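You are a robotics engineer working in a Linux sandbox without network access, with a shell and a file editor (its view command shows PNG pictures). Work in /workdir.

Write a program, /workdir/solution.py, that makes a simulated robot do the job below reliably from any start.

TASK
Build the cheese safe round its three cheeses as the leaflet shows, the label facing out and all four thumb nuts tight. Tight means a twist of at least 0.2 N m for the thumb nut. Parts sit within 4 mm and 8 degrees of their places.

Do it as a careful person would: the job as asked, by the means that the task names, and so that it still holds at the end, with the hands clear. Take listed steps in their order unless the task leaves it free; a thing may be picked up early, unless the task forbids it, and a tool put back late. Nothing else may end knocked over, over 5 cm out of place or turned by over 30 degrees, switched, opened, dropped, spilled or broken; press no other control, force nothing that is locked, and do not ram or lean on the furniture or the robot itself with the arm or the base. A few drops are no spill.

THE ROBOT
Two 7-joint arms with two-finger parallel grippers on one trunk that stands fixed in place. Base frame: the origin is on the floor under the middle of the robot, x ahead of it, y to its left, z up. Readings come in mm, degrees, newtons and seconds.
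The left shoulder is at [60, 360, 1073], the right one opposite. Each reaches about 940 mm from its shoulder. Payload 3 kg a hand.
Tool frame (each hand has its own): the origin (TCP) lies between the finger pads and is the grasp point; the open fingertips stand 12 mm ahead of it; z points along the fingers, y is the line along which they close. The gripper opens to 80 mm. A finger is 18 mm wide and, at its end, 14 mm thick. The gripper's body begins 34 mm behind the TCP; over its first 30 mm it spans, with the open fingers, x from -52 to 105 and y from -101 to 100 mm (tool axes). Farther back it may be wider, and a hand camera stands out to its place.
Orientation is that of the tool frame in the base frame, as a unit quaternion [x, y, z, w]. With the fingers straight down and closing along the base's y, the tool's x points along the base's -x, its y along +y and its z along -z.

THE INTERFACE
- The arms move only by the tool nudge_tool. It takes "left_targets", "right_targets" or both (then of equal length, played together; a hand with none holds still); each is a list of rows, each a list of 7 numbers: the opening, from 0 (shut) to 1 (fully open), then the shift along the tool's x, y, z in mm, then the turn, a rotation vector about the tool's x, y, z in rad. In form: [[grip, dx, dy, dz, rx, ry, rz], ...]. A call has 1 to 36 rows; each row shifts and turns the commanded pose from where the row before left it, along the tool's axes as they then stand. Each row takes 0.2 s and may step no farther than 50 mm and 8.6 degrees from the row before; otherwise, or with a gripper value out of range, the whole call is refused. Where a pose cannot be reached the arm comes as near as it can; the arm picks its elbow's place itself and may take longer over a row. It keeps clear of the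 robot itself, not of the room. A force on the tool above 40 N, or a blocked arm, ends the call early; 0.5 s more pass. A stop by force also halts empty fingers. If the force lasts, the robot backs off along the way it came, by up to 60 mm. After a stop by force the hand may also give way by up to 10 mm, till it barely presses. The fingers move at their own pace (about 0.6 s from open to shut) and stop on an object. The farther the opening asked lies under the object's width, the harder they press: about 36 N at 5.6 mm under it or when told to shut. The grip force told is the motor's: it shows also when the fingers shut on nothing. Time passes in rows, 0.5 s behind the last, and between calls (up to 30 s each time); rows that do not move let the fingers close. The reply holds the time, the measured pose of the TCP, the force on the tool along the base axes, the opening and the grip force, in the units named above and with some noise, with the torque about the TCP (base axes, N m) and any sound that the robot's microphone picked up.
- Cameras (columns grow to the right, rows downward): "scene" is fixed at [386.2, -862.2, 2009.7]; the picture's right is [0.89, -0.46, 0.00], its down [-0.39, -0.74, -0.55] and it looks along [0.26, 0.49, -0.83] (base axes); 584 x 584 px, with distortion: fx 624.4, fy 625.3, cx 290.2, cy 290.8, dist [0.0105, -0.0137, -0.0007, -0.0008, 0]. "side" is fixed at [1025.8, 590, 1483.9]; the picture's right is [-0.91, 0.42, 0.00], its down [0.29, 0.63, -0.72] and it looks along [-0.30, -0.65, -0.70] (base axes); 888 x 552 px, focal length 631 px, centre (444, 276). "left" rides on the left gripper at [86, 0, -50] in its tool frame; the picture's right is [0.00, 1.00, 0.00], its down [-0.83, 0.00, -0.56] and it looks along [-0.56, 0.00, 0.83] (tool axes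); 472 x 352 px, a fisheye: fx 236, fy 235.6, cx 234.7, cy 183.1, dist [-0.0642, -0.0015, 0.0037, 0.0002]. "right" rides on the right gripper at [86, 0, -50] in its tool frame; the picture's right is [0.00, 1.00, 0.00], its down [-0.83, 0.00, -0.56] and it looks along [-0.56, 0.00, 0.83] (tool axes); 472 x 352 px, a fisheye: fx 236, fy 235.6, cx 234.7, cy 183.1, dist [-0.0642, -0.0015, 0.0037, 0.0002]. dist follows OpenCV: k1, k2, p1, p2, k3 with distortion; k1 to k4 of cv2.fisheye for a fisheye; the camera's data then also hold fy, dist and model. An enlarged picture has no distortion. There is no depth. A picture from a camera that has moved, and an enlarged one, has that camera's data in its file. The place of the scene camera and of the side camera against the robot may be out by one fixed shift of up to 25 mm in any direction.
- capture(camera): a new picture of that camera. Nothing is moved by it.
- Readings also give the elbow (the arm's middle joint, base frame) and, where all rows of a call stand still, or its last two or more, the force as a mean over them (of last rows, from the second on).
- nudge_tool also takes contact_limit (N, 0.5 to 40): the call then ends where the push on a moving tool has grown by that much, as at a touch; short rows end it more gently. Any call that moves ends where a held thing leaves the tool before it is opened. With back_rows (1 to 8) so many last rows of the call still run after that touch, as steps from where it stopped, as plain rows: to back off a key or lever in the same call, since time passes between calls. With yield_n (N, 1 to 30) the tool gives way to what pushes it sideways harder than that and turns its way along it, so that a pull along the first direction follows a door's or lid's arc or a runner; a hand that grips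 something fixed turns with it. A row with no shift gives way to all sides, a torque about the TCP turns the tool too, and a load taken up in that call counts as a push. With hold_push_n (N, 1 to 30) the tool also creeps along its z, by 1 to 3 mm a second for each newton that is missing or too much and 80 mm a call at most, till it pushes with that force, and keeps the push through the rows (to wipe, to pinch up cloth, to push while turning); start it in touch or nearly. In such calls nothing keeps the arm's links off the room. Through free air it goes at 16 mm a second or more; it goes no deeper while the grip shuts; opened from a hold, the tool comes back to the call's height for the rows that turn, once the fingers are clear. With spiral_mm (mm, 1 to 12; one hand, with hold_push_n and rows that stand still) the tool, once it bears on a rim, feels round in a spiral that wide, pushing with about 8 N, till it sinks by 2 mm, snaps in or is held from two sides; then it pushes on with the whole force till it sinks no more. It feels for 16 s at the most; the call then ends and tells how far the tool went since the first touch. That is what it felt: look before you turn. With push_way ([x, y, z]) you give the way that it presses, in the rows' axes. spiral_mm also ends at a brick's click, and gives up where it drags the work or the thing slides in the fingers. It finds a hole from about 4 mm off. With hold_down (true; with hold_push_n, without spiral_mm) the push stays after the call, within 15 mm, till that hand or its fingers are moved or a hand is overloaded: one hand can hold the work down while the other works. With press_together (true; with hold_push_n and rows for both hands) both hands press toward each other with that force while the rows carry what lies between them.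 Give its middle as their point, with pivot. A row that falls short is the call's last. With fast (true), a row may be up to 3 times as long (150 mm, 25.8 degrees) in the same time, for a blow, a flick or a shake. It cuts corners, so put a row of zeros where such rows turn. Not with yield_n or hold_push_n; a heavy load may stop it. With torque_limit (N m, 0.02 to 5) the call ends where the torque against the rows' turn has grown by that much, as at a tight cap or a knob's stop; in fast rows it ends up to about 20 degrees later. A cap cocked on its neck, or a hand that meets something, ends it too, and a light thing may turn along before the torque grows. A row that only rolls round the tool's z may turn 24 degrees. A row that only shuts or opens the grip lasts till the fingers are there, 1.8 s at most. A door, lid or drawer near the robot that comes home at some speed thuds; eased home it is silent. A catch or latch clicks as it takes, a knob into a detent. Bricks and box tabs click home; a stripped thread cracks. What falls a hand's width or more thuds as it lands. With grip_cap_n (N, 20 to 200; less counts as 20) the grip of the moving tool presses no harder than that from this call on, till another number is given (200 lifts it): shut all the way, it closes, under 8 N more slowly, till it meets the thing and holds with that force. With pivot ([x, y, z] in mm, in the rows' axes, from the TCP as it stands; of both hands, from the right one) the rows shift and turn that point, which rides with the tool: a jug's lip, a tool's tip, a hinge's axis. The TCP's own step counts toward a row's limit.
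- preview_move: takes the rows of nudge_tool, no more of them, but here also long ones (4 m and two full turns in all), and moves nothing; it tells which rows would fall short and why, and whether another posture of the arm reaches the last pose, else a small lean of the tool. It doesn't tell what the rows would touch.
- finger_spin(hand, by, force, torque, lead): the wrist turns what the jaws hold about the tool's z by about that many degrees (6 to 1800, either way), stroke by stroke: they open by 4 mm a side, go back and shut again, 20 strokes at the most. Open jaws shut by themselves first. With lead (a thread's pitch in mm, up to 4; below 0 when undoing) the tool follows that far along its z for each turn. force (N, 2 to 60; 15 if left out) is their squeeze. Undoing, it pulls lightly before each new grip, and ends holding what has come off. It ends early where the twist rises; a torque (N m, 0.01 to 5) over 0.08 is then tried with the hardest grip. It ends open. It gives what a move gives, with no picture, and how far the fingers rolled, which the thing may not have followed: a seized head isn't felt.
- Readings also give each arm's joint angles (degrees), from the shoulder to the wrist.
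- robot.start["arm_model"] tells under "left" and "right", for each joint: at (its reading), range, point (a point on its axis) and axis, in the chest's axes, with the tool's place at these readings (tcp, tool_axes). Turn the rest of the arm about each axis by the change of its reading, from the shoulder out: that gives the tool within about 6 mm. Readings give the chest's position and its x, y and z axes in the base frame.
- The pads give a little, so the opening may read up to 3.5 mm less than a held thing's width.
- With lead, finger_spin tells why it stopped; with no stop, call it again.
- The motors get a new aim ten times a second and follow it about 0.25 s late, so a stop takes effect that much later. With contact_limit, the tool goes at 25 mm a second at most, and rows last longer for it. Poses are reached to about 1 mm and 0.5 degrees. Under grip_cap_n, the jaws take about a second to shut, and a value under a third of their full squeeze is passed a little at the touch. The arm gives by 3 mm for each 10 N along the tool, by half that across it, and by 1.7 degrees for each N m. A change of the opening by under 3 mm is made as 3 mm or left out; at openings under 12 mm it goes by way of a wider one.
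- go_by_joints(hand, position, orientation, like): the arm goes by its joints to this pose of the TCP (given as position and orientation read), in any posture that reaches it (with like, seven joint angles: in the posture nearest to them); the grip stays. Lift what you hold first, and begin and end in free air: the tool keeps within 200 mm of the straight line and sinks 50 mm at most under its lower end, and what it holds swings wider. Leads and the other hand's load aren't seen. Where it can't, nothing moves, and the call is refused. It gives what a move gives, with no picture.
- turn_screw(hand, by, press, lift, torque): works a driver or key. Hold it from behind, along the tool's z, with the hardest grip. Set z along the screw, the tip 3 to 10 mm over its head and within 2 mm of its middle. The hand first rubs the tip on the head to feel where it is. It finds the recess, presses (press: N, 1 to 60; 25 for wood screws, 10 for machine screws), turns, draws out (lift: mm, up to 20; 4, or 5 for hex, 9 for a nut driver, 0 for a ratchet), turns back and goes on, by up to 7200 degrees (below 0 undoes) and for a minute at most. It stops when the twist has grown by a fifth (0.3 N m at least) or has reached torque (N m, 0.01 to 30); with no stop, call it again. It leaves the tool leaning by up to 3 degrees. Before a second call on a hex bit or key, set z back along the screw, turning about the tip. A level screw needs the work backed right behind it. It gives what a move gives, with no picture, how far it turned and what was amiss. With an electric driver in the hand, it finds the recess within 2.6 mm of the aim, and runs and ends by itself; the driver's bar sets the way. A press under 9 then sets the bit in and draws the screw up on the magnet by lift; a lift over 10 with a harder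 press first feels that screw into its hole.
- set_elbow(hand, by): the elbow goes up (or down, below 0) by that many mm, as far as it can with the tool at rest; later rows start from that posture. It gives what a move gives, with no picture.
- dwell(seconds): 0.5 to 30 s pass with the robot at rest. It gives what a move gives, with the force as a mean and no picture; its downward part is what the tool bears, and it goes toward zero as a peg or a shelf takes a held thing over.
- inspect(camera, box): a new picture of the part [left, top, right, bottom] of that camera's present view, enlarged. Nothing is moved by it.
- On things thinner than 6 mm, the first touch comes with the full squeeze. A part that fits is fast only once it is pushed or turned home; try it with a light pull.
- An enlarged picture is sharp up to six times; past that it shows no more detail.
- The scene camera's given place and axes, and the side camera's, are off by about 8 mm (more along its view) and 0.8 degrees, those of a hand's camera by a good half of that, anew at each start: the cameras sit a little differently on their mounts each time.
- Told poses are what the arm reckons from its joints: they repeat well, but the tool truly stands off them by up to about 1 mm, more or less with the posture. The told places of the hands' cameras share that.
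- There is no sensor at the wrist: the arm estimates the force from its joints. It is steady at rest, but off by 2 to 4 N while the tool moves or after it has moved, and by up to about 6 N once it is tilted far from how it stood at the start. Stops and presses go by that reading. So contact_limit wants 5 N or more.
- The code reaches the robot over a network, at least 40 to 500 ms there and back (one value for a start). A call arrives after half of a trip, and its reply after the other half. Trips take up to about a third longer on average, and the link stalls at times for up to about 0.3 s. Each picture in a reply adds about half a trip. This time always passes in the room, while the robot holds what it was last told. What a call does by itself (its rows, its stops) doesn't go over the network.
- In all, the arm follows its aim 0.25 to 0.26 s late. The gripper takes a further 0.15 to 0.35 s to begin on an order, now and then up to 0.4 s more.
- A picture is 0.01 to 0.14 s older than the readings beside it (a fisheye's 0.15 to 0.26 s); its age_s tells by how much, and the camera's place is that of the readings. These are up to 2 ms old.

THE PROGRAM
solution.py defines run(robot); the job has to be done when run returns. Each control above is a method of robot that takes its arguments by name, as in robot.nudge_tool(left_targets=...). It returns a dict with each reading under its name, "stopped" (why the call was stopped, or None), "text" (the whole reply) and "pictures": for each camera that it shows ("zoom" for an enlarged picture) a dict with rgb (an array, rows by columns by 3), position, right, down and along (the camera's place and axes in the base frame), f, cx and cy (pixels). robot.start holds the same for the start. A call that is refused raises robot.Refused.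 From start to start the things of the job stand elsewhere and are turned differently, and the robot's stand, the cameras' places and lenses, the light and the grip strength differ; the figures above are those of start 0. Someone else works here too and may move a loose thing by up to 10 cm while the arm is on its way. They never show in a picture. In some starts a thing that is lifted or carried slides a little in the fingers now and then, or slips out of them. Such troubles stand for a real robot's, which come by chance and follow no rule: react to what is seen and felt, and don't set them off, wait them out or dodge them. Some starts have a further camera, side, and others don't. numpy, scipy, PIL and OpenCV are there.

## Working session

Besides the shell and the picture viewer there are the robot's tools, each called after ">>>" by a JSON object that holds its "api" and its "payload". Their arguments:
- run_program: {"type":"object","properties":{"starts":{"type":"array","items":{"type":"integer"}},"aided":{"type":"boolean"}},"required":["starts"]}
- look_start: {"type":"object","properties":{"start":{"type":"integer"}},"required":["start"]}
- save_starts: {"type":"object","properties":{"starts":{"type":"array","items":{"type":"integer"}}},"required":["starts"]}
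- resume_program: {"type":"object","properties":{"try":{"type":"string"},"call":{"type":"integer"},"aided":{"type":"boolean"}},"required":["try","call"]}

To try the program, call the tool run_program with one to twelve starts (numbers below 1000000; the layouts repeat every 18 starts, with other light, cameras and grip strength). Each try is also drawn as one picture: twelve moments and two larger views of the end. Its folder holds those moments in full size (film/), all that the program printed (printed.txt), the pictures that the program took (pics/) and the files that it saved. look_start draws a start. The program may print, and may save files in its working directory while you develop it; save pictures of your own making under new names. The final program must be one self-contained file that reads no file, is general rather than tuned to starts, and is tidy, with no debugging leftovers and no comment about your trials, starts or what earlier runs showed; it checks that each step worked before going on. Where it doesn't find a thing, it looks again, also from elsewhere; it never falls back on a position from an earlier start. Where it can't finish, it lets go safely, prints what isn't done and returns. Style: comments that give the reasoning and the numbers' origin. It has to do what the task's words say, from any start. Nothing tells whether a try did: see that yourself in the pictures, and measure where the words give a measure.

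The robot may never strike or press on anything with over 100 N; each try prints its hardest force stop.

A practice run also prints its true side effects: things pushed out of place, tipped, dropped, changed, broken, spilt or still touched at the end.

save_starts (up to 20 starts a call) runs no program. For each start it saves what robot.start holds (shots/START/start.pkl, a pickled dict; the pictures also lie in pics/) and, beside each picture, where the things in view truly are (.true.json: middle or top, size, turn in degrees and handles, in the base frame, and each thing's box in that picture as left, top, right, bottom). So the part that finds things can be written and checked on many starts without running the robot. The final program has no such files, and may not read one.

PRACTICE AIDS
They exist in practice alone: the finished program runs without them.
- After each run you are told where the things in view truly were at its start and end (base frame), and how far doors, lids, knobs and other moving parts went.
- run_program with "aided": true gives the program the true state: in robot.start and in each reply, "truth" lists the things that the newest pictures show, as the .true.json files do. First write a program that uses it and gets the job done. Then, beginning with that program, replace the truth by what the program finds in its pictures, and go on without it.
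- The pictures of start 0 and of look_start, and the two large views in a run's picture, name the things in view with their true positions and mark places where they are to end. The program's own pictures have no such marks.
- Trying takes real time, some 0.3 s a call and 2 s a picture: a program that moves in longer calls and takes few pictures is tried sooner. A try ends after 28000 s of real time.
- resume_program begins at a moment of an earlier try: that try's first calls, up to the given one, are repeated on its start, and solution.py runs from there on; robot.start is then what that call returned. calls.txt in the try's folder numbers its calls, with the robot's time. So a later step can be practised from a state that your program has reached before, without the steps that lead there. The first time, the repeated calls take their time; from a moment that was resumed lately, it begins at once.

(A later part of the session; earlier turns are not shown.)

```bash
cd /workdir && sed -n 1,520p dev/builder.py
```

```text
# ----------------------------------------------------------------------------
# Grips
# ----------------------------------------------------------------------------

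NUT_HOLD = 15.0     # the TCP's height over a nut's underside
# The same for the cheeses, with their widths there: low down, where the cone is nearly upright too.
CHEESE_HOLDS = {"goat cheese": (15, 44.8), "washed cheese": (16, 44), "ashed cheese": (17, 42)}


def roof_grips():
    """By the handle. Where the arm is too short for that the hand leans, and
    the pads stay a little wider until the roof is lifted and turns with them."""
    return [Grip(tool_pose(0, 0, 27, yaw, 0, lean), 16 + abs(lean) / 5, 19, hover=70, drawback=abs(lean),
                 settled=tool_pose(0, 0, 27, yaw))
            for lean in (0, 3, -3, 6, -6, 9, -9, 12, -12) for yaw in (0, 180)]


def rim_grips():
    """One finger in the base's recess, one outside its long edge. Off the middle,
    away from the camera's side, so that the camera clears the rod."""
    return [Grip(tool_pose(-side * along, 69.7 * edge, 28.3, 90 - 90 * side), 46.6, 5, hover=60)
            for along in (22, 30) for side in (-1, 1) for edge in (-1, 1)]


def rack_grips():
    """By an end bar, 11 mm towards the camera, so that the rod passes between the hand's body and the camera."""
    return [Grip(tool_pose(82 * end, 11 * side, 25.5, 90 * side), 8, 15, hover=70)
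            for end in (-1, 1) for side in (-1, 1)]


def cheese_grips(kind):
    """A little towards the rack's middle, which keeps the hand's body off the rods, or farther, past the posts.
    A cheese is round, so the hand may come from any side; squarely across the slate is best."""
    height, width = CHEESE_HOLDS[kind]
    depth = SHAPES[kind].high[2] - height + 12
    return [Grip(turn("z", about) @ tool_pose(-inward * np.sign(CHEESES[kind]), 0, height, yaw), width, depth,
                 hover=depth + 25, drawback=abs(about) / 10 + 4 * inward, shut=width - 3.5)
            for inward in (3, 7) for about in range(-90, 90, 15) for yaw in (0, 180)]


def post_grips():
    """At the very top, so that the hand's body stays 4 mm over the rod when the post is home."""
    return [Grip(tool_pose(0, 0, POST_HEIGHT - 8, yaw), 26, 20) for yaw in (0, 90, 180, 270)]


def corner_grips(panel):
    """A top corner, with the hand tilted back in the panel's plane. That reaches
    farther, and leaves the top rail free for the other hand."""
    half = panel.shape.high[0]
    return [Grip(tool_pose(end * (half - inward), 0, PANEL_HEIGHT - 0.8 * inward, 90 - 90 * end, -tilt), 6,
                 1.3 * inward + 12, drawback=(12 - inward) + abs(tilt - 45) / 5, margin=12 if panel.has_fallen else 6.5)
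            for end in (-1, 1) for inward in (12, 9, 6) for tilt in (35, 45, 55, 65)]


def rail_grip(panel, end, inward=42):
    """The top rail, upright, so near one end that the camera looks down on that end's face."""
    return Grip(tool_pose(end * (panel.shape.high[0] - inward), 0, PANEL_HEIGHT - 8, 90 - 90 * end), 6, 20)


def nut_grips():
    """The fingertips end 3 mm over the nut's underside. It has no front, so its own x is taken along the tool's."""
    return [Grip(tool_pose(0, 0, NUT_HOLD, yaw), 25, 15, settled=tool_pose(0, 0, NUT_HOLD, 0))
            for yaw in range(0, 360, 15)]


class Makeshift(Grip):
    """Only good for standing a part up, or for bringing it nearer."""

    is_makeshift = True


def handy(arm, part, grips):
    """Those grips with which the hand comes from above, keeps its wrist bent and stays clear of the part itself."""
    return [grip for grip in grips for tool in [part.pose @ grip.pose]
            if tool[2, 2] < -0.3 and arm.reaches(tool) and arm.want_of_bend(tool) < 20
            and clearance(grip.pose, grip.opening, part.shape.skin) > 1]


def post_makeshifts(post):
    """For one that has toppled or stands too far off; the fingers stop 5 mm short. At about 40 degrees to its axis, 75
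    at most, the hand can both take it lying and stand it up. Held otherwise, it is only laid down in a better place.
    If that hasn't helped, its foot serves as its top, since the two ends are alike."""
    may_flip = post.home is not None and tilt_of(post.home) > 45
    ends = [(np.eye(4), 0)] + [(shift(z=POST_HEIGHT) @ turn("y", 180), 50)] * post.has_fallen
    return [Makeshift(end @ pose, 26, 26, hover=50, settled=pose if may_flip else None, margin=margin,
                      drawback=abs(abs(tilt) - 40) / 2 + 40 * (abs(tilt) > 75) + (118 - height) / 3
                      + 4 * (6.5 - margin) + detour)
            for tilt, yaw, height, margin in product(range(-115, 125, 10), range(0, 360, 90), (118, 108, 65), (6.5, 3))
            for pose in [tool_pose(0, 0, height, yaw, tilt) @ shift(z=-5)] for end, detour in ends]


def round_makeshifts(part):
    """The same for a nut or a cheese. Best is a grip with which it comes upright between -15 and 45 degrees
    of tilt, as the hand then clears the table. A grip by its two faces can only move it to where there is room."""
    if part.kind == "nut":
        heights, width, short, squeeze = (6, 11), 25, 7, np.inf
    else:
        heights, width, short, squeeze = CHEESE_HOLDS[part.kind][:1], CHEESE_HOLDS[part.kind][1], 3, 3.5
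    level = np.degrees(np.arctan2(part.pose[2, 1], part.pose[2, 0]))
    holds = [(tool_pose(0, 0, height, level + yaw, tilt), width,
              max(abs(tilt - 15) - 30, 0) / 2 + (height - heights[0]) / 3)
             for tilt, yaw, height in product(range(-175, 185, 10), range(0, 360, 15), heights)]
    holds += [(frame(part.shape.middle) @ turn("z", level + about) @ turn("x", 90) @ tool_pose(0, 0, 0, yaw),
               part.shape.high[2], 40) for about in range(0, 360, 15) for yaw in (0, 180)]
    # Where there is little room, the fingers open less widely, and take it only with their tips.
    return [Makeshift(pose @ shift(z=-short - less), span, 0.7 * width + 8, hover=0.7 * width + 33, margin=6.5 - less,
                      shut=max(span - squeeze, 0), drawback=drawback + 30 * slope + 4 * less)
            for pose, span, drawback in holds for slope in [abs(part.pose[2, :3] @ pose[:3, 1])] if slope < 0.45
            for less in (0, 3)]


def panel_makeshifts(panel):
    """For one that leans on something: anywhere on the top rail or high on a stile, at any tilt in its plane."""
    half = panel.shape.high[0]
    spots = [*product(np.linspace(12 - half, half - 12, 7), [PANEL_HEIGHT - 8]),
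             *product((9 - half, half - 9), (104, 88))]
    return [Makeshift(tool_pose(x, 0, z, yaw, tilt), 6, 30, hover=50, drawback=abs(tilt) / 10 + (PANEL_HEIGHT - z) / 10)
            for (x, z), yaw, tilt in product(spots, (0, 180), range(-60, 61, 15))]


def makeshift_grips(part):
    grips = round_makeshifts(part) if part.shape.is_round else post_makeshifts(part) if part.kind == "post" else []
    return sorted(grips, key=lambda grip: grip.drawback)


def pressing_grips(part, shut):
    """The fingertips on a part that lies flat, best where it is lowest. Wide open, they press about its middle or along
    a rim; shut, anywhere on the rim. For each place and turn of the hand, a list of tilts, which reach farther."""
    if part.has_fallen:
        width, thickness, height = part.shape.high
        face = shift(z=height / 2) @ turn("x", -90 * np.sign(part.pose[2, 1])) @ shift(z=thickness)
        half, spots = np.array([width, height / 2]), [face @ turn("z", 90)]
    else:
        face, half, spots = shift(z=part.shape.top), part.shape.boxes[0, 1, :2], []
    for quarter in range(4):
        along, out = half[quarter % 2], half[1 - quarter % 2]
        spare = along - 56      # beside the fingers
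        spots += [face @ turn("z", 90 * quarter) @ shift(x, out - 10)
                  for x in ((0, spare, -spare) if spare > 20 else (0,) if spare > 0 else ())]
    if shut:
        spots = [face @ shift(*(half - 10) * way) for way in lattice((-1, -1), (1, 1), 0.5) if np.abs(way).max() == 1]
    spots = [raised(part.pose @ spot, 6) for spot in spots]
    lowest = min(spot[2, 3] for spot in spots)
    # A tilted fingertip touches with its lower edge, 9 mm off its middle.
    return [[Grip(inverse(part.pose) @ tool_pose(*spot[:3, 3], yaw_of(spot) + yaw, tilt)
                  @ shift(5 * np.sign(tilt), 0, -12),
                  4 if shut else 80, 0, margin=0, drawback=abs(tilt) + spot[2, 3] - lowest + 40 * shut)
             for tilt in (0, 20, -20, 28, -28, 35, -35)]
            for spot in spots for yaw in (range(0, 360, 30) if shut else (90, 270))]


# ----------------------------------------------------------------------------
# The job
# ----------------------------------------------------------------------------

CHEESES = {"goat cheese": -52, "ashed cheese": 0, "washed cheese": 52}     # along the rack, as the leaflet shows
# Each panel with the rods that it stands between. The front is the base's -y side.
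WALLS = [("long panel", ((-95, 70), (95, 70))), ("short panel", ((95, -70), (95, 70))),
         ("short panel", ((-95, -70), (-95, 70))), ("labelled panel", ((-95, -70), (95, -70)))]
POST_YAWS = {(-95, -70): 0, (95, -70): 90, (95, 70): 180, (-95, 70): 270}     # both grooves face along the walls

# All fits have about 1 mm of play. Where a part lands on a rim, these steps to the side are tried in turn.
SIDESTEPS = [(0, 0), (0, 0), (0.7, 0.7), (-0.7, -0.7), (0.7, -0.7), (-0.7, 0.7),
             (1.3, 0), (-1.3, 0), (0, 1.3), (0, -1.3)]
GROOVE_STEPS = [0, 0, 1.2, -1.2, 0.5, -0.5, 2.3, -2.3]

# A panel goes in one corner at a time. Each stage names the corner that it tests (0 near, 1 far) and its
# poses: the near corner's distance from its groove's floor, its depth, and how much higher the far corner is.
# Backing the near end against its groove's floor gives the far corner all of the play.
ENTRY = [(0, [(2.5, 4, 10)]), (1, [(-0.2, 4, 7), (-0.3, 7, 1.5)]), (1, [(0.3, 15, 0.5)])]

# By way of these stances the left wrist stays bent on its way to a level grip, and back from it; from the arm model.
TO_LEVEL, FROM_LEVEL = (640, 250, 940, 180, 0, -90), (670, 70, 960, 180, 10, 20)

PITCH = 1.0         # of the rods' M6 thread
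STROKE = 280.0      # what the wrist can turn through, with 15 degrees to spare at each end
TIGHT = 0.2         # N m, as the task asks


def edge_goal(panel, props):
    """A panel that lies flat can't be pinched. Its goal is the table's front edge before the left arm, with the grip
    at a top corner 30 mm out in the air. If it lies on something, it first has to get 18 mm clear of that."""
    grip = min(corner_grips(panel), key=lambda grip: grip.drawback - (panel.pose @ grip.pose)[2, 1])
    fingers = (panel.pose @ grip.pose)[:3, 2]
    heading = np.degrees(np.arctan2(fingers[1], fingers[0])) - yaw_of(panel.pose)
    face = lattice((-panel.shape.high[0], 0, 0), (panel.shape.high[0], 0, PANEL_HEIGHT), 20)
    if not len(props) and abs(panel.pose[2, 1]) < np.cos(np.radians(6)):    # something unseen is under its higher half
        props = apply(panel.pose, face[apply(panel.pose, face)[:, 2] > panel.middle[2]])
    room = room_map(props, ROOM)

    def to_edge(carried, yaws):
        x, y, _ = np.moveaxis(carried(grip.pose[:3, 3]), -1, 0)
        misses = np.abs(x - TABLE_AREA[0][0] + 30) - 6, np.abs(y - 65) - 85, np.abs(wrap(yaws + heading - 17)) - 15
        return 20 * np.clip(misses, 0, None).sum(0)

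    def off_props(carried, yaws):
        return 100 * (18 - np.min([room(carried(point)) for point in face], 0)).clip(0) + to_edge(carried, yaws) / 50

    return off_props if len(props) else to_edge


def reach_goal(arm, grips, things=np.zeros((0, 3))):
    """Any place where the arm has 35 mm to spare at one of these grips, and the hand has room among the things."""
    def goal_cost(carried, yaws):
        places = np.array([carried(grip.pose[:3, 3]) for grip in grips])
        return (20 * (35 - arm.spare_reach(places)).clip(0) + 5 * (110 - room(places)).clip(0)).min(0)

    room = room_map(things, ROOM)
    return goal_cost


def cost_after(moves, part, goal_cost):
    end = moves[-1] @ part.pose
    return goal_cost(partial(apply, end), yaw_of(end))


class Builder(Bench):
    def __init__(self, robot):
        super().__init__(robot)
        self.surveys = 0
        self.shaken = False     # has something come down near the cheeses?
        self.doubted = None     # where the base was thought to be when it couldn't be made out in this step
        self.label_side = -1    # the sign of y on the labelled panel's outer face

    def steps(self):
        steps = [("look round", self.survey), ("clear the roof out of the way", self.park_roof),
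                 ("bring the base within reach", self.fetch_base), ("rack", self.fit_rack),
                 ("slide the base to the work place", self.slide_to_work)]
        steps += [(kind, partial(self.set_cheese, kind)) for kind in CHEESES]
        steps += [(f"post {i + 1}", partial(self.set_post, rod)) for i, rod in enumerate(RODS)]
        steps += [(kind, partial(self.set_panel, kind, rods)) for kind, rods in WALLS]
        steps += [("roof", self.set_roof)]
        steps += [(f"nut {i + 1}", partial(self.set_nut, rod)) for i, rod in enumerate(RODS)]
        return steps

    def carry_out(self, step):
        """A step takes up from wherever its part is, so after a mishap it can simply be begun again."""
        self.doubted = None
        for attempt in range(8):
            try:
                if attempt:
                    self.take_stock(doubt_base=attempt % 3 == 0)    # what goes wrong again and again may be its place
                self.take_posture(self.right)
                step()
                break
            except Mishap as mishap:
                print(f"Starting the step again: {mishap}.")
                for arm in self.arms:
                    arm.misses.append(arm.bound_for)
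        else:
            raise Failure("it went wrong eight times")
        # Once a wall stands, the hand can't get at the cheeses any more.
        if self.shaken and not any(part.kind in PANELS for part in self.built()):
            self.shaken = False
            self.carry_out(self.check_cheeses)

    # -- what is where

    def take_stock(self, doubt_base=False):
        """Get the hands off the work, and find what may have moved."""
        self.get_clear()
        if (doubt_base or self.has_knocked) and self.built():
            self.lost.insert(0, self.top_board())
        self.has_knocked = False
        self.shaken |= any(np.linalg.norm((part.middle - self.base.place)[:2]) < 250 for part in self.lost)
        self.find_lost()

    def find(self, kind, views, count=1, foot=0.0):
        """Add so many parts of this kind, standing `foot` mm over the table, to the known ones."""
        for pose, _ in candidates(views, SHAPES[kind], *TABLE_AREA, count + 8, shift(z=foot)):
            part = Part(kind, pose)
            if overlaps(part, self.parts):
                continue
            reach = 14 if kind in PANELS else 6     # a panel's top says little about where it ends
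            support = fit(best_views(part, views), {part: freedom(part)}, self.parts, reach)[part]
            if support > 0.4 and not overlaps(part, self.parts):
                self.parts.append(part)
                if len(self.all_of(kind)) == count:
                    return
        raise Mishap(f"a {kind} is not to be seen")

    def find_boards(self, views):
        """From above the base and the roof look much alike, so they are told apart as a pair, a board's width apart."""
        bases, roofs = (candidates(views, SHAPES[kind], *TABLE_AREA, 3) for kind in ("base", "roof"))
        pairs = [pair for pair in product(bases, roofs) if gap(pair[0][0], pair[1][0])[0] > 170]
        if not pairs:
            raise Mishap("the base or the roof is not to be seen")
        best = max(pairs, key=lambda pair: pair[0][1] * pair[1][1])
        self.parts += [Part(kind, nearest_turn(pose, -90, 180)) for kind, (pose, _) in zip(("base", "roof"), best)]

    def find_plain_panels(self, views):
        """The stand has four slots 52 mm apart. The labelled panel is in the one at one end, the other long one at the
        other. The short ones between them are half hidden; each is looked at again before it is taken."""
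        first = self.all_of("labelled panel")[0]
        guesses = [Part("long panel", first.pose @ shift(y=3 * 52 * side)) for side in (-1, 1)]
        supports = [fit(best_views(guess, views), {guess: STANDING}, self.parts)[guess] for guess in guesses]
        if max(supports) < 0.4:
            raise Mishap("the long panel is not to be seen")
        last = guesses[np.argmax(supports)]
        self.parts += [last] + [Part("short panel", between(first.pose, last.pose, share)) for share in (1 / 3, 2 / 3)]

    def survey(self):
        """Each new attempt looks from other places."""
        self.parts, views, sightings = [], [], []
        jog = np.array([-8, 30, 0, 10]) * (-1) ** self.surveys * ((self.surveys + 1) // 2)
        self.surveys += 1
        for arm in self.arms:
            arm.camera.mount = nominal_mount()
        for stances in LOOK_ROUND:
            views += self.look_from(np.array(stances) + jog)
            if not self.parts:
                for view in views:
                    learn_table_tone(view)
                self.find_boards(views[1:])
            for view in views[-2:]:
                for part in self.parts:
                    seen = apply(view.seen_pose(part), part.shape.points)
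                    if view.shows(seen).mean() > 0.7 and np.linalg.norm(seen, axis=1).mean() < 520:
                        arm = getattr(self, view.camera.hand)
                        sightings.append(sighting(self.enlarged(arm, apply(part.pose, part.shape.points), 15), part))
        cameras = [trace.view.camera for trace in calibrate(filter(None, sightings))]
        if min(cameras.count(arm.camera) for arm in self.arms) < 2:
            raise Mishap("too little was seen to tell how the cameras sit")
        for kind, count, foot in [("rack", 1, 0), ("slate", 1, 0), *[(cheese, 1, SLATE_TOP) for cheese in CHEESES],
                                  ("post", 4, 0), ("nut", 4, 0), ("labelled panel", 1, STAND_FLOOR)]:
            self.find(kind, views, count, foot)
        self.find_plain_panels(views)
        for cheese in self.all_of(*CHEESES):
            cheese.pose = nearest_turn(placed(*cheese.place, yaw_of(self.all_of("slate")[0].pose)), -90, 180)
        self.parts += [Part("stand", panel.pose @ shift(z=-STAND_FLOOR)) for panel in self.all_of(*PANELS)]

    # -- step 1: the base, where the right arm reaches all four rods

    def park_roof(self):
        """The base has to pass where the roof lies. The roof waits at the table's
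        right end, crosswise, with its middle 60 mm inside the edge."""
        arm = self.right
        roof = self.fetch("roof", roof_grips())
        self.lift(arm, 15)
        cloud = self.cloud()
        spots = [placed(x, TABLE_AREA[0][1] + 60, TABLE, yaw) for x in range(680, 780, 30) for yaw in (0, 180)]
        self.put_down(arm, max(spots, key=lambda spot: clearance(self.tool_for(arm, spot), 16, cloud, roof)
                               - abs(arm.twist(self.tool_for(arm, spot))) / 5))

    def slide_base(self, handle, grips, goal_cost):
        """By its own rim or by its rack, with a grip that brings it far. Returns whether the arm had one."""
        arm, base = self.right, self.base

        def plan(grip):
            planner = slide_planner(base, self.cloud([base, *self.built()]), 0, np.arange(-45, 46, 5), goal_cost)
            return planner(arm, Grip(inverse(base.pose) @ handle.pose @ grip.pose, grip.width, grip.depth))

        for grip in grips:
            moves = self.best_grip(arm, handle, [grip]) and plan(grip)
            grip.drawback = cost_after(moves, base, goal_cost) / 20 if moves else np.inf
        grip = self.take(arm, handle, grips)
        if not grip:
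            return False
        self.leave(arm)
        self.follow(handle)
        moves, hold = plan(grip) or [np.eye(4)], inverse(arm.aim) @ base.pose
        try:
            self.move({arm: [move @ arm.aim for move in moves[::-2][::-1]]}, step=30, settle=1)
        finally:
            base.pose = arm.pose @ hold
            base.pose = placed(*base.place[:2], TABLE, yaw_of(base.pose))
            self.follow(base)
        self.let_go(arm)
        return True

    def rack_seat(self, grip, spare):
        """The rack's seat, turned either way, at which the arm can keep this grip; None if there is none."""
        seats = placed(0, 0, FLOOR, 0), placed(0, 0, FLOOR, 180)
        return next((seat for seat in seats if self.right.reaches(self.base.pose @ seat @ grip.pose, spare)), None)

    def fetch_base(self):
        arm, base = self.right, self.base
        for _ in range(6):
            if any(self.rack_seat(grip, 20) is not None for grip in rack_grips()):
                return
            if self.slide_base(base, rim_grips(), reach_goal(arm, rack_grips())):
                self.check_base(arm)
            else:
                self.drag(base, reach_goal(arm, rim_grips()))
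        raise Failure("the base doesn't come along")

    # -- setting parts in

    def loose(self, kind):
        return [part for part in self.all_of(kind) if part.seat is None]

    def top_board(self):
        """The base; once that is hidden under the roof, the roof, which tells as well where it is."""
        return next((part for part in self.built() if part.kind == "roof"), self.base)

    def check_base(self, arm):
        """See where the base is now. While it is bare, its many parallel edges give even a wrong
        fit a support of 0.5; among the edges of posts and walls, a right one may get only 0.55.
        If a search has just found it where it was thought to be, it is this view that is poor."""
        self.base.pose = placed(*self.base.place[:2], TABLE, yaw_of(self.base.pose))
        self.follow(self.base)
        board = self.top_board()
        if self.look(arm, board, least=0.5 if len(self.built()) > 7 else 0.6):
            self.follow(board)
        elif self.doubted is None or gap(self.doubted, self.base.pose)[0] > 2:
            self.doubted = self.base.pose
            self.lost.append(board)
            raise Mishap("the base isn't where it was")

    def surroundings(self, part):
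        """Points of what is in a flat part's way, and of what it lies on. A nut that can be moved isn't in the way."""
        (level, half), top = part.footprint(), apply(part.pose, part.shape.hull)[:, 2].max()
        obstacles, props = [np.zeros((0, 3))], [np.zeros((0, 3))]
        for other in self.in_room():
            points = apply(other.pose, other.shape.skin)
            outside = (np.abs(apply(inverse(level), points)[:, :2]) - half).max(1)
            is_low = points[:, 2] < top + 3
            bears = is_low & (other is not part) & (outside[is_low] < -3).any()
            props.append(points[bears])
            if other not in self.loose("nut") or not self.way_to_take([other], nut_grips()):
                obstacles.append(points[(outside > 8) & ~bears])
        return np.vstack(obstacles), np.vstack(props)

    def plan_drag(self, part, goal_cost):
        """The arm, grip and moves that bring a flat part nearest to its goal.
        Shut fingers find room where open ones don't, but can't turn the part."""
        overhang, widest = (75, 180) if part.kind in PANELS else (0, 30)
        obstacles, best, least = self.surroundings(part)[0], None, np.inf
        for shut, turns in (False, np.arange(-widest, widest + 1, 10)), (True, np.zeros(1)):
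            plan = slide_planner(part, obstacles, overhang, turns, goal_cost)
            for grips, arm in product(pressing_grips(part, shut), self.arms):
                grip = self.best_grip(arm, part, handy(arm, part, grips))
                moves = grip and plan(arm, grip)
                if moves and len(moves) > 1:
                    cost = (cost_after(moves, part, goal_cost) + 10 * (len(moves) + grip.drawback)
                            + 300 * arm.misses_at(raised(part.pose @ grip.pose, 30)))
                    if cost < least:
                        best, least = (arm, grip, moves), cost
        if best is None:
            raise Failure(f"the {part.kind} can be neither taken nor slid where it is")
        return best

    def clear_way(self, part, goal_cost):
        """Plan a drag, and move the nuts out of its way. Returns the plan."""
        body = lattice(part.shape.low, part.shape.high, 12)
        for _ in range(7):
            plan = self.plan_drag(part, goal_cost)
            swept = np.vstack([apply(move @ part.pose, body) for move in plan[2]])
            room = room_map(swept, ROOM)
            choice = self.way_to_take([nut for nut in self.loose("nut") if room(nut.place) < 30], nut_grips())
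            if not choice:
                return plan
            arm = choice[0]
            self.take_posture(arm)
            if self.take(*choice):
                self.lift(arm, 15)
                self.put_down(arm, self.free_spot(arm, swept))
        raise Mishap("a nut lies in the way")

    def drag(self, part, goal_cost):
        """The pads grip wood better than the table does, so a flat part follows fingertips that press on it."""
        arm, grip, moves = self.clear_way(part, goal_cost)
        tool = part.pose @ grip.pose
        self.take_posture(arm)
        self.travel(arm, arm.within_reach(raised(tool, 30)), grip.opening)
        self.lost.append(part)
        if not self.feel(arm, raised(tool, 3), step=4.0):
            self.feel(arm, raised(tool, -14), step=1.0)
        hold = inverse(arm.pose) @ part.pose
        self.play({arm: arm.rows([move @ arm.aim for move in moves], 15, 5)},
                  hold_push_n=15 if part is self.base else 12, push_way=(-arm.aim[2, :3]).tolist())
        part.pose = arm.pose @ hold
        self.play({arm: arm.rows([arm.within_reach(raised(arm.aim, 40))], 20)})
        self.take_stock()

    def way_to_take(self, parts, grips):
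        """An arm, one of the parts and its grips, or None. What lies on the base
        or has toppled comes first, as it may be in the way."""
        def makeshifts(parts):
            for part in parts:
                yield min(((arm, part, handy(arm, part, makeshift_grips(part))) for arm in self.arms),
                          key=lambda choice: self.rate_grips(*choice)[0])

        parts = list(filter(self.on_base, parts)) or parts
        parts = sorted(parts, key=lambda part: np.linalg.norm(part.place - self.base.place))
        standing = [part for part in parts if not part.has_fallen]
        choices = chain(makeshifts(part for part in parts if part.has_fallen),
                        product((self.right, self.left), standing, [grips]), makeshifts(standing))
        return next((choice for choice in choices if self.best_grip(*choice)), None)

    def halfway_spot(self, arm, kind, grips):
        """Where to put the held part down on its way. One of the kind that is wanted must offer the right
        hand one of these grips there; a post that has to lie must be easy to stand up."""
        def suits(pose):
            there = Part(part.kind, pose, shape=part.shape)
            if tilt_of(pose) < 45:
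                return part.kind != kind or self.best_grip(self.right, there, grips)
            return not raisers or any(self.best_grip(each, there, handy(each, there, raisers)) for each in self.arms)

        part = arm.held
        raisers = [grip for grip in post_makeshifts(part) if grip.drawback < 8] if part.kind == "post" else []
        return self.free_spot(arm, suits=suits)

    def fetch(self, kind, grips):
        """Get a part of this kind into the right hand, and clear of what bore it. The left hand
        passes on, over the table, what lies too far; what has toppled is stood up first."""
        for _ in range(8):
            for arm in self.arms:
                if arm.held and (arm is self.left or arm.held.kind != kind or arm.grip.is_makeshift):
                    self.put_down(arm, self.halfway_spot(arm, kind, grips))
            if self.right.held:
                return self.right.held
            choice = self.way_to_take(self.loose(kind), grips)
            if choice:
                arm, part, _ = choice
                self.take_posture(arm)
                if self.take(*choice):
                    if self.on_base(part):
```

```bash
cd /workdir && sed -n 520,1027p dev/builder.py
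```

```text
                    if self.on_base(part):
                        self.withdraw(arm)
                    self.lift(arm, 24 if kind == "post" else 15)    # over the nuts, and the slate
            elif flat := [part for part in self.loose(kind)
                          if kind in ("roof", "rack") or part.shape is TOPPLED["post"]]:
                self.drag(flat[0], reach_goal(self.right, grips, self.cloud(flat)))
            else:
                raise Failure(f"no {kind} can be taken where it is")
        raise Failure(f"no {kind} came to hand")

    def bring_over(self, seat, height, see_hold=True, see_base=True):
        """Hold the part `height` mm over its seat, by pictures of how it sits in the fingers and of the base."""
        arm = self.right
        for _ in range(3):
            before = self.tool_for(arm, self.base.pose @ seat, height)
            self.travel(arm, before)
            if see_hold:
                self.check_hold(arm)
            if see_base:
                self.check_base(arm)
            distance, angle = gap(before, self.tool_for(arm, self.base.pose @ seat, height))
            if distance < 3 and angle < 2:
                return

    def lower(self, goal):
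        """Slide the held part down its guides. A stop may be no more than a rub, so it gets three tries."""
        arm = self.right
        for _ in range(3):
            if self.feel(arm, goal) < 2.5:
                return
            self.lift(arm, 3)
        raise Mishap(f"the {arm.held.kind} sticks on its way down")

    def ease_in(self, target, above, below, may_swing):
        """Lower the held part from `above` to `below` mm over the target. Where it lands on a rim
        instead, the hand feels that or the part swings in the fingers: try again a little to the side.
        Returns the target as it was met."""
        arm = self.right
        for sidestep in SIDESTEPS:
            aim = target @ shift(*sidestep)
            self.move({arm: [self.tool_for(arm, aim, above)]}, settle=1)
            touched, hold = self.feel(arm, self.tool_for(arm, aim, below), 6.0, 1.5) > 4, arm.held.pose
            swung = may_swing and not touched and self.check_hold(arm, SWUNG) > 0.8     # thrice the fit's scatter
            arm.held.pose = hold
            if not touched and not swung:
                return aim
            self.lift(arm, above - below + 8 if may_swing else 3)
            if may_swing:
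                self.check_hold(arm)
        raise Mishap(f"the {arm.held.kind} doesn't go in")

    def see_seated(self, part, seat, viewpoint):
        """See that the part has stayed in its seat; from a second side, if in doubt. Where its height
        is open too, a picture is good to about 3 mm along the line of sight; a rim would lift it by 6."""
        arm = self.right
        for pose in (viewpoint, raised(viewpoint, 110) @ turn("z", 50 * np.sign(arm.twist(viewpoint)))):
            if gap(arm.aim, pose)[0] > 1:
                self.travel(arm, arm.within_reach(pose))
            if pose is not viewpoint and part.kind != "roof":     # which hides the base
                self.check_base(arm)
            part.pose = self.base.pose @ seat
            seen = self.look(arm, part, sigma=STANDING_ROUND if part.shape.is_round else SEATED)
            distance, angle = gap(part.pose, self.base.pose @ seat)
            if seen and distance < (3.5 if part.shape.is_round else 5) and angle < 5:
                return
            part.pose = raised(part.pose, max((self.base.pose @ seat)[2, 3] - part.place[2], 0))
        raise Mishap(f"the {part.kind} doesn't sit right")

    def release(self, seat):
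        arm, part = self.right, self.right.held
        self.let_go(arm)
        self.see_seated(part, seat, arm.aim)
        part.seat = seat

    # -- step 2: the rack

    def fit_rack(self):
        arm, rack = self.right, self.all_of("rack")[0]
        if arm.held and self.rack_seat(arm.grip, 8) is None:
            self.put_down(arm, rack.home)       # the base has been moved
        if not arm.held:
            self.fetch_base()
            rack.pose = nearest_turn(rack.pose, yaw_of(self.base.pose), 180)
        grips = [grip for grip in rack_grips() if self.rack_seat(grip, 15) is not None]
        for grip in grips:
            grip.drawback = abs(yaw_of(self.rack_seat(grip, 15))) / 10     # it is turned round only if need be
        self.fetch("rack", grips)
        seat = self.rack_seat(arm.grip, 8)
        self.bring_over(seat, ROD_TOP)
        self.move({arm: [self.tool_for(arm, self.base.pose @ seat, 19)]}, step=25, settle=1)
        self.check_hold(arm)
        self.check_base(arm)
        self.ease_in(self.base.pose @ seat, 9, -1, may_swing=True)
        self.release(seat)

    def slide_to_work(self):
        arm, rack = self.right, self.all_of("rack")[0]

        def spare_reach(carried):
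            return np.min([arm.spare_reach(carried((*rod, ROD_TOP + POST_HEIGHT))) for rod in RODS], 0)

        def goal_cost(carried, yaws):
            spare = spare_reach(carried)
            return 4 * np.abs(wrap(yaws + 90)) + 3 * (80 - spare).clip(0) + 40 * (25 - spare).clip(0)

        if not self.slide_base(rack, rack_grips(), goal_cost):
            self.drag(self.base, reach_goal(arm, rack_grips()))
            raise Mishap("the rack's bar was out of reach")
        self.lift(arm, 100)
        self.check_base(arm)
        if spare_reach(partial(apply, self.base.pose)) < 15:
            raise Mishap("the base hasn't come along")

    # -- step 3: the cheeses

    def set_cheese(self, kind):
        """Each keeps the turn that it had on the slate, as far as the rods leave the hand room for that."""
        arm = self.right
        self.fetch(kind, cheese_grips(kind))
        cloud = self.cloud()

        def cost(seat):
            tool = self.tool_for(arm, self.base.pose @ seat)
            cramped = clearance(tool, arm.grip.opening, cloud) < 1.5 or not arm.reaches(tool)
            return abs(yaw_of(seat)) + 1000 * cramped

        seat = min((placed(CHEESES[kind], 0, FLOOR + SLAT_TOP, yaw) for yaw in range(-180, 180, 15)), key=cost)
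        self.bring_over(seat, 20)
        self.move({arm: [self.tool_for(arm, self.base.pose @ seat, 5)]})
        self.feel(arm, self.tool_for(arm, self.base.pose @ seat, -0.5), 6.0, 1.5)
        self.release(seat)

    def check_cheeses(self):
        """Look at those that have been set; one that has been pushed loses its seat and is set again."""
        arm = self.right
        for cheese in self.all_of(*CHEESES):
            if cheese.seat is not None:
                seat, cheese.seat = cheese.seat, None
                self.see_seated(cheese, seat, self.lookout(arm, self.base.pose @ tool_pose(seat[0, 3], 0, 110, 0)))
                cheese.seat = seat
            elif cheese.home is not None:
                self.set_cheese(cheese.kind)

    # -- step 4: the posts

    def set_post(self, rod):
        arm, seat, mouth = self.right, placed(*rod, FLOOR, POST_YAWS[rod]), ROD_TOP - FLOOR
        self.fetch("post", [grip for grip in post_grips() if abs(arm.twist(self.base.pose @ seat @ grip.pose)) < 135])
        self.travel(arm, self.against_table(arm, self.tool_for(arm, self.base.pose @ seat, mouth + 28)))
        self.check_hold(arm)
        self.bring_over(seat, mouth + 14, see_hold=False)
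        target = self.ease_in(self.base.pose @ seat, mouth + 3, mouth - 6, may_swing=False)
        self.lower(self.tool_for(arm, target, 12))
        self.stir_in(self.base.pose @ seat)
        self.release(seat)

    def stir_in(self, target):
        """The socket has less play than the rod, so the post often lands on its rim, 6 mm high. Lightly
        pressed, and swung round its top by a degree, its foot goes round the rod until it drops in."""
        arm = self.right
        for press in (0.6, 1.0, 0.3, 1.4, 0.6, 1.0):
            if self.feel(arm, self.tool_for(arm, target, -1.5), 6.0, 1.5) < 4:
                return
            pressed = self.tool_for(arm, target, self.pose_of(arm.held)[2, 3] - target[2, 3] - press)
            swings = [turn("z", way) @ turn("y", 1.0) @ turn("z", -way) for way in range(0, 540, 45)]
            self.move({arm: [pressed @ swing for swing in swings] + [pressed]})
        raise Mishap("the post doesn't go into its socket")

    # -- steps 5 and 6: the panels

    def hand_over_pose(self, yaw):
        """The left hand's, with the panel turned like this and low over the barest place that both arms reach."""
        left, panel, cloud = self.left, self.left.held, self.cloud()
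        room = room_map(cloud, ROOM)
        tools = [self.tool_for(left, placed(*spot, TABLE + 10, yaw)) for spot in lattice((680, -160), (780, -40), 20)]
        tools.sort(key=lambda tool: -room(apply(tool @ panel.pose, panel.shape.skin)).min())
        for height, tool in product(range(0, 200, 5), tools):
            tool = raised(tool, height)
            if (left.reaches(tool, 25) and not left.misses_at(raised(tool, 20))
                    and clearance(tool, left.grip.opening, cloud, panel) > 8
                    and clearance(tool @ shift(z=-left.grip.hover), left.grip.opening, cloud) > 12):
                return tool
        raise Failure("there is no room to hand the panel over")

    def hand_over(self, panel):
        """The left hand holds the panel out, far end to the right, just over the table;
        the right one looks at its face and at its end, and takes it by the top rail."""
        left, right = self.left, self.right
        end = -np.sign(left.grip.pose[0, 3])
        grip = rail_grip(panel, end)
        pose = self.hand_over_pose(-90 * end)
        if left.aim[2, 1] > 0.7:
            self.travel(left, tool_pose(*FROM_LEVEL))
        self.travel(left, raised(pose, 20))
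        if self.feel(left, pose, step=4.0):     # it has sagged
            self.lift(left, 6)
        self.leave(left)
        try:
            above = panel.pose @ grip.pose @ shift(z=-grip.hover)
            views = []
            for pose in (above @ shift(65, 25, -30) @ turn("z", 65), above):
                self.travel(right, pose, grip.opening, make_room=False)
                views.append(self.enlarged(right, apply(panel.pose, panel.shape.skin), 10))
            if fit(views, {panel: HELD_OUT}, self.in_room(), 16, FROM_AFAR)[panel] < 0.4:
                raise Mishap(f"the {panel.kind} can't be made out in the left hand")
            if panel.kind == "labelled panel":
                self.label_side = label_side(views[0], panel)
            hand = apply(left.pose, hand_skin(6))       # a short panel leaves little room between the hands
            grips = [rail_grip(panel, end, inward) for inward in (42, 34, 26)]
            grip = max(grips, key=lambda grip: min(clearance(panel.pose @ grip.pose, grip.opening, hand), 5))
            self.reach_round(right, panel, grip)
            self.close_on(right, panel, grip)
        except Mishap:
            panel.pose, panel.hand, left.held = inverse(left.pose) @ panel.pose, left.name, panel
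            raise
        self.let_go(left)

    def take_panel(self, panel):
        """Returns whether a hand has a grip on it. Only the left one comes in level, y up, as for edge_goal."""
        def is_handy(arm, grip):
            tool = panel.pose @ grip.pose
            return tool[2, 2] < -0.4 or (arm is self.left and tool[2, 1] > 0.7
                                         and 80 < yaw_of(tool) < 135 and -60 < tool[1, 3] < 190)

        on_base = self.on_base(panel)
        choices = [(self.right, [rail_grip(panel, -1), rail_grip(panel, 1)]), (self.left, corner_grips(panel))]
        for arm, grips in choices + [(arm, handy(arm, panel, panel_makeshifts(panel))) for arm, _ in choices]:
            grips = [grip for grip in grips if is_handy(arm, grip)]
            grip = self.best_grip(arm, panel, grips)
            if grip is None:
                continue
            if arm is self.right or grip.is_makeshift:
                self.take_posture(arm)
            elif (panel.pose @ grip.pose)[2, 1] > 0.7:
                self.travel(arm, arm.rest)
                self.take_posture(arm, slack=10)
                self.travel(arm, self.lookout(arm, tool_pose(*TO_LEVEL)))
            else:
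                self.take_posture(arm, ELBOW_RIGHT, slack=5)
            if self.take(arm, panel, grips):
                panel.shape = SHAPES[panel.kind]
                # The slots are 24 mm deep, and a foot that is left in one would drag the stand along.
                self.feel(arm, arm.within_reach(raised(arm.aim, 160 if on_base else 24 + HEADROOM)), limit=10.0)
                return True
        return False

    def regrip(self, panel):
        """Stand the panel on the table and slide the right hand to its proper grip.
        On its 6 mm foot it would topple, so the fingers stay close round it."""
        arm, grip = self.right, rail_grip(panel, np.sign(panel.pose[0, 0]))
        spot = self.free_spot(arm)
        self.touch_down(arm, spot)
        self.leave(arm)
        panel.pose = panel.home = spot
        self.set_opening(arm, 13.0)
        along = apply(inverse(spot), arm.aim[:3, 3])[0] - grip.pose[0, 3]
        for pose in spot @ shift(along) @ grip.pose, spot @ grip.pose:
            self.feel(arm, pose)
        self.set_opening(arm, grip.shut)    # which sets it upright for the picture
        if self.look(arm, panel):
            self.set_opening(arm, 13.0)
            self.feel(arm, spot @ shift(apply(inverse(spot), panel.place)[0]) @ grip.pose)
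        self.close_on(arm, panel, grip)
        self.lift(arm, 32)

    def fetch_panel(self, kind):
        """Into the right hand: from the stand by way of the left one, or from wherever it has ended up."""
        panel = min(self.loose(kind),
                    key=lambda part: (part.home is None, np.linalg.norm(part.place - self.left.shoulder)))
        for _ in range(10):
            if self.right.held is panel and self.right.grip.is_makeshift:
                self.regrip(panel)
            for arm in self.arms:
                if arm.held and (arm.held is not panel or arm.grip.is_makeshift):
                    self.put_down(arm, self.free_spot(arm))
            if self.left.held:
                self.hand_over(panel)
            if self.right.held:
                return panel
            if not self.take_panel(panel):
                if not panel.has_fallen:
                    break
                self.drag(panel, edge_goal(panel, self.surroundings(panel)[1]))
        raise Failure(f"the {kind} can't be taken where it is")

    def check_panel_hold(self):
        """Across the pads by its edges, between them by its end face. Returns that face as it looks now."""
        arm, panel = self.right, self.right.held
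        view, before = self.view_of_held(arm), panel.pose
        fit([view], {panel: ACROSS_PADS}, reach=4)
        panel.pose = EndFace(view, panel).measured_pose()
        if panel.pose is None or fit([view], {panel: ACROSS_PADS}, reach=0)[panel] < 0.45:
            panel.pose = before
            raise Mishap(f"the {panel.kind} doesn't sit in the fingers as it did")
        sink, swing = gap(panel.pose @ arm.grip.pose, np.eye(4))
        if sink > 6 or swing > 3.5:     # held like that, it swings farther at every rub
            raise Mishap(f"the {panel.kind} hangs askew in the fingers")
        return EndFace(view, panel)

    def wall(self, rods, seen=False):
        """A frame at the floor of the first rod's groove, level with the posts' tops, with x towards
        the other groove; on request from pictures, as each post has 1 mm of play on its rod."""
        arm = self.right
        tops = [Part("post top", self.base.pose @ placed(*rod, EAVES, POST_YAWS[rod])) for rod in rods]
        for top in tops if seen else ():
            expected, view = top.pose, self.enlarged(arm, apply(top.pose, top.shape.skin), 8)
            if (not view or fit([view], {top: IN_SOCKET}, [self.base, arm.held], 4)[top] < 0.7
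                    or gap(expected, top.pose)[0] > 5):
                raise Mishap("a post's top can't be made out")
        near, far = (top.place + GROOVE * max(top.pose[:3, :2].T, key=lambda axis: axis @ (other.place - top.place))
                     for top, other in (tops, tops[::-1]))
        return placed(*near[:2], self.base.place[2] + EAVES, np.degrees(np.arctan2(*(far - near)[1::-1])))

    def tool_at_wall(self, wall, along, depth, rise=0.0, near=0.0, far=0.0):
        """Where the tool has to be for the held panel's lower corner on the camera's side to be `along` from
        its groove's floor and `depth` deep, the far corner `rise` higher, and the two `near` and `far` aside."""
        panel = self.right.held
        half, end = panel.shape.high[0], np.sign(panel.pose[0, 0])
        lie = turn("z", np.degrees((far - near) / (2 * half))) @ turn("y", -np.degrees(rise / (2 * half)))
        return wall @ shift(along, near, -depth) @ lie @ inverse(panel.pose @ placed(end * half, 0, 0, 90 + 90 * end))

    def enter_grooves(self, rods, aside):
        """Returns the wall's frame and the sidesteps with which both corners went in."""
        arm, misses = self.right, [0, 0]
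        while max(misses) < len(GROOVE_STEPS):
            # Right over its slot the panel would hide one of the posts, and the other would hide its foot.
            self.travel(arm, self.tool_at_wall(self.wall(rods), 1, -36, 0, aside, aside))
            face = self.check_panel_hold()
            self.check_base(arm)
            wall, sidesteps = self.wall(rods, seen=True), [GROOVE_STEPS[count] for count in misses]
            along, _, rise = ENTRY[0][1][0]
            self.move({arm: [self.tool_at_wall(wall, along, depth, rise, *sidesteps) for depth in (-36, -4)]}, settle=1)
            for corner, poses in ENTRY:
                # A corner that lands on a post swings the panel by 2 degrees or more; a rub, by a third of that.
                if any(self.feel(arm, self.tool_at_wall(wall, *pose, *sidesteps), 6.0, 1.5) > 1.5 for pose in poses) \
                        or EndFace(self.view_of_held(arm), arm.held).moved_since(face) > 0.5:
                    misses[corner] += 1
                    break
            else:
                return wall, sidesteps
            self.feel(arm, raised(arm.aim, 50), limit=12.0)
        raise Mishap(f"the {arm.held.kind} doesn't find its grooves")

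    def set_panel(self, kind, rods):
        arm, panel = self.right, self.fetch_panel(kind)
        middle = apply(self.base.pose, (*np.mean(rods, 0), DECK))
        outward = (middle - self.base.place) * (1, 1, 0)

        def drawback(rods):
            tool = self.tool_at_wall(self.wall(rods), 0, 0)
            label_inside = kind == "labelled panel" and self.label_side * (tool @ panel.pose)[:3, 1] @ outward < 0
            return abs(arm.twist(tool)) + 1000 * label_inside

        rods = min((rods, rods[::-1]), key=drawback)
        # The panel is measured beside its slot: outside, against the table, where the arm allows that.
        aside = 45 * np.sign(self.wall(rods)[:3, 1] @ outward)
        if not arm.is_at_ease(self.tool_at_wall(self.wall(rods), 1, -36, 0, aside, aside)):
            aside = -aside
        try:
            wall, sidesteps = self.enter_grooves(rods, aside)
            self.lower(self.tool_at_wall(wall, 0.8, EAVES - DECK - 9, 0, *sidesteps))
        except Mishap:
            arm.grip.is_makeshift = True    # it may not sit as it seems to
            raise
        self.feel(arm, self.tool_at_wall(wall, 0.8, EAVES - DECK + 1, 0, *sidesteps), 6.0, 1.5)
        yaw = yaw_of(inverse(self.base.pose) @ self.pose_of(panel))
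        seat = placed(*np.mean(rods, 0), DECK, 90 * round(yaw / 90))
        self.let_go(arm)
        heading = np.degrees(np.arctan2(outward[1], outward[0]))
        faces = [tool_pose(*middle[:2], TABLE + ROD_TOP + 40, heading + turned) for turned in (0, 30, -30, 50, -50)]
        self.see_seated(panel, seat, next(pose for pose in faces if abs(arm.twist(pose)) < 125))
        if kind == "labelled panel":
            self.label_side = label_side(self.enlarged(arm, apply(panel.pose, panel.shape.skin)), panel)
            if self.label_side * panel.pose[:3, 1] @ outward < 0:
                raise Mishap("the label faces inward")
        panel.seat = seat

    # -- step 7: the roof

    def set_roof(self):
        arm, seat, mouth = self.right, shift(z=EAVES), ROD_TOP - EAVES
        if arm.held or self.on_base(self.all_of("roof")[0]):
            self.put_down(arm, self.fetch("roof", roof_grips()).home)
        # The held roof hides everything, so the rods are looked at first, from where the hand will be.
        self.travel(arm, self.base.pose @ tool_pose(0, 0, ROD_TOP + 90, 0), 80)
        self.check_base(arm)
        self.fetch("roof", roof_grips())
        seat = min((seat, seat @ turn("z", 180)),
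                   key=lambda seat: abs(arm.twist(self.tool_for(arm, self.base.pose @ seat))))
        self.bring_over(seat, mouth + 14, see_base=False)
        target = self.ease_in(self.base.pose @ seat, mouth + 4, mouth - 8, may_swing=True)
        self.lower(self.tool_for(arm, target, 4))
        if self.feel(arm, self.tool_for(arm, target, -1.5), 6.0, 1.5) > 4:
            raise Mishap("the roof doesn't reach the posts")
        self.release(seat)

    # -- step 8: the nuts

    def is_on_rod(self, nut, rod):
        x, y, z = apply(inverse(self.base.pose), self.pose_of(nut)[:3, 3])
        return np.hypot(x - rod[0], y - rod[1]) < 8 and EAVES < z < ROD_TOP - 3

    def find_rod(self, rod):
        """Its tip, from two sides at right angles; the wrist ends wound back for the first stroke."""
        arm, tip = self.right, Part("rod end", self.base.pose @ shift(*rod, ROD_TOP))
        views = []
        for twist in (STROKE / 2 - 90, STROKE / 2):
            self.travel(arm, self.tool_for(arm, placed(*tip.place, arm.easy_yaw(tip.place) + twist), 22))
            views.append(self.enlarged(arm, apply(tip.pose, tip.shape.skin), 10))
        if fit(views, {tip: STANDING_ROUND}, reach=5)[tip] < 0.5:
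            raise Mishap("the rod's tip can't be made out")
        return placed(*tip.place, arm.easy_yaw(tip.place) + STROKE / 2)

    def start_nut(self, rod):
        """A nut slides 6 mm onto its rod before the thread takes. Set on the tip up to 2 mm off, it centres itself when
        it is turned under a light push. Each such turn is undone, so that a nut that is lifted off is never fast."""
        arm = self.right
        for _ in range(3):
            nut = self.fetch("nut", nut_grips())
            place = apply(self.base.pose, (*rod, ROD_TOP))
            self.bring_over(placed(*rod, ROD_TOP, arm.easy_yaw(place) + STROKE / 2 - 90 - yaw_of(self.base.pose)), 22)
            if abs(nut.place[2] - NUT_HOLD) < 2:
                break
            # It has slid, and may hang askew: it is set on the roof, between the rod and the handle, and taken anew.
            spot = apply(self.base.pose, (0.55 * rod[0], 0.8 * rod[1], EAVES + ROOF))
            self.put_down(arm, placed(*spot, yaw_of(self.pose_of(nut))))
        else:
            raise Mishap("the nut keeps sliding in the fingers")
        tip = self.find_rod(rod)
        self.move({arm: [self.tool_for(arm, tip, 3)]}, settle=1)
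        for attempt in range(4):
            self.feel(arm, raised(arm.aim, tip[2, 3] - 7 - (arm.aim @ nut.pose)[2, 3]), 6.0, 1.2)
            if attempt:
                self.check_hold(arm)    # if it has slid in the fingers, it is deeper than it seems
            if self.pose_of(nut)[2, 3] < tip[2, 3] - 3.5:
                return nut
            self.play({arm: arm.rows([raised(arm.aim, -1.5)], 1.0) + arm.roll(STROKE) + arm.roll(-STROKE)})
        raise Mishap("the nut doesn't go onto its rod")

    def stroke(self, nut, shut, degrees=STROKE, step=23.9):
        """Wind the wrist back with open fingers if need be, shut them, and turn the nut, following it down its
        thread. Once it is home the pads slip, at a twist that goes with their squeeze and can't harm the thread."""
        arm, rows = self.right, []
        if arm.twist(arm.aim) - degrees < -STROKE / 2 - 5:
            arm.opening = 33.0
            upright = tool_pose(*arm.aim[:2, 3], nut.place[2] + NUT_HOLD, yaw_of(arm.aim))
            rows = arm.still(1) + arm.rows([upright], 5.0) + arm.roll(arm.twist(arm.aim) - STROKE / 2)
        arm.opening = shut
        if self.play({arm: rows + arm.still(1)}, grip_cap_n=32) or not arm.pinches(arm.grip):
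            raise Mishap("the nut isn't between the fingers")
        lead = min(PITCH * degrees / 360, nut.place[2] - self.base.place[2] - EAVES - ROOF)
        stopped = self.play({arm: arm.rows([raised(arm.aim, -lead)], 1.0) + arm.roll(degrees, step) + arm.still(2)})
        nut.pose = shift(*arm.pose[:2, 3], nut.place[2] - lead)
        if stopped:
            raise Mishap(stopped)

    def felt_twist(self, nut):
        """The twist that the nut holds against a short turn, less the reading with open fingers. Friction in
        the wrist's joints hides a changing part of it, so the best of several tries counts."""
        arm, best = self.right, 0.0
        for _ in range(8):
            self.stroke(nut, 0.0, 6, 2)
            held = arm.moment[2]
            self.set_opening(arm, 33.0)
            best = max(best, held - arm.moment[2])
            if best >= TIGHT:
                break
        return best

    def set_nut(self, rod):
        arm = self.right
        nut = next((nut for nut in self.loose("nut") if self.is_on_rod(nut, rod)), None)
        if nut is None:
            nut = self.start_nut(rod)
        elif not (arm.held or self.take(arm, nut, nut_grips())):
            raise Mishap("the nut on the rod is out of reach")
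        self.leave(arm)
        # Six turns, or eight strokes, bring it onto the roof. They are made with the lightest grip; a firm one follows.
        twist = 0.0
        for light_strokes in (8, 2, 2):
            if twist < TIGHT:
                for _ in range(light_strokes):
                    self.stroke(nut, 22.0)
                self.stroke(nut, 0.0, step=12)
                twist = max(twist, self.felt_twist(nut))
        if twist < TIGHT / 2:   # a free nut reads a quarter at most
            raise Mishap("the nut doesn't come tight")
        if twist < TIGHT:
            print(f"A nut has come to its stop, but only {twist:.2f} N m of its twist could be felt.")
        self.let_go(arm)
        self.check_base(arm)
        seat = shift(*rod, EAVES + ROOF)
        self.see_seated(nut, seat, arm.aim)
        nut.seat = seat


def run(robot):
    builder = Builder(robot)
    steps = builder.steps()
    for number, (name, step) in enumerate(steps):
        try:
            builder.carry_out(step)
        except Exception as error:      # whatever it was, nothing may stay in the hands
            print(f"Giving up at '{name}': {error}. Not done: {', '.join(name for name, _ in steps[number:])}.")
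            break
    else:
        print("The cheese safe is built.")
    builder.stand_down()
```

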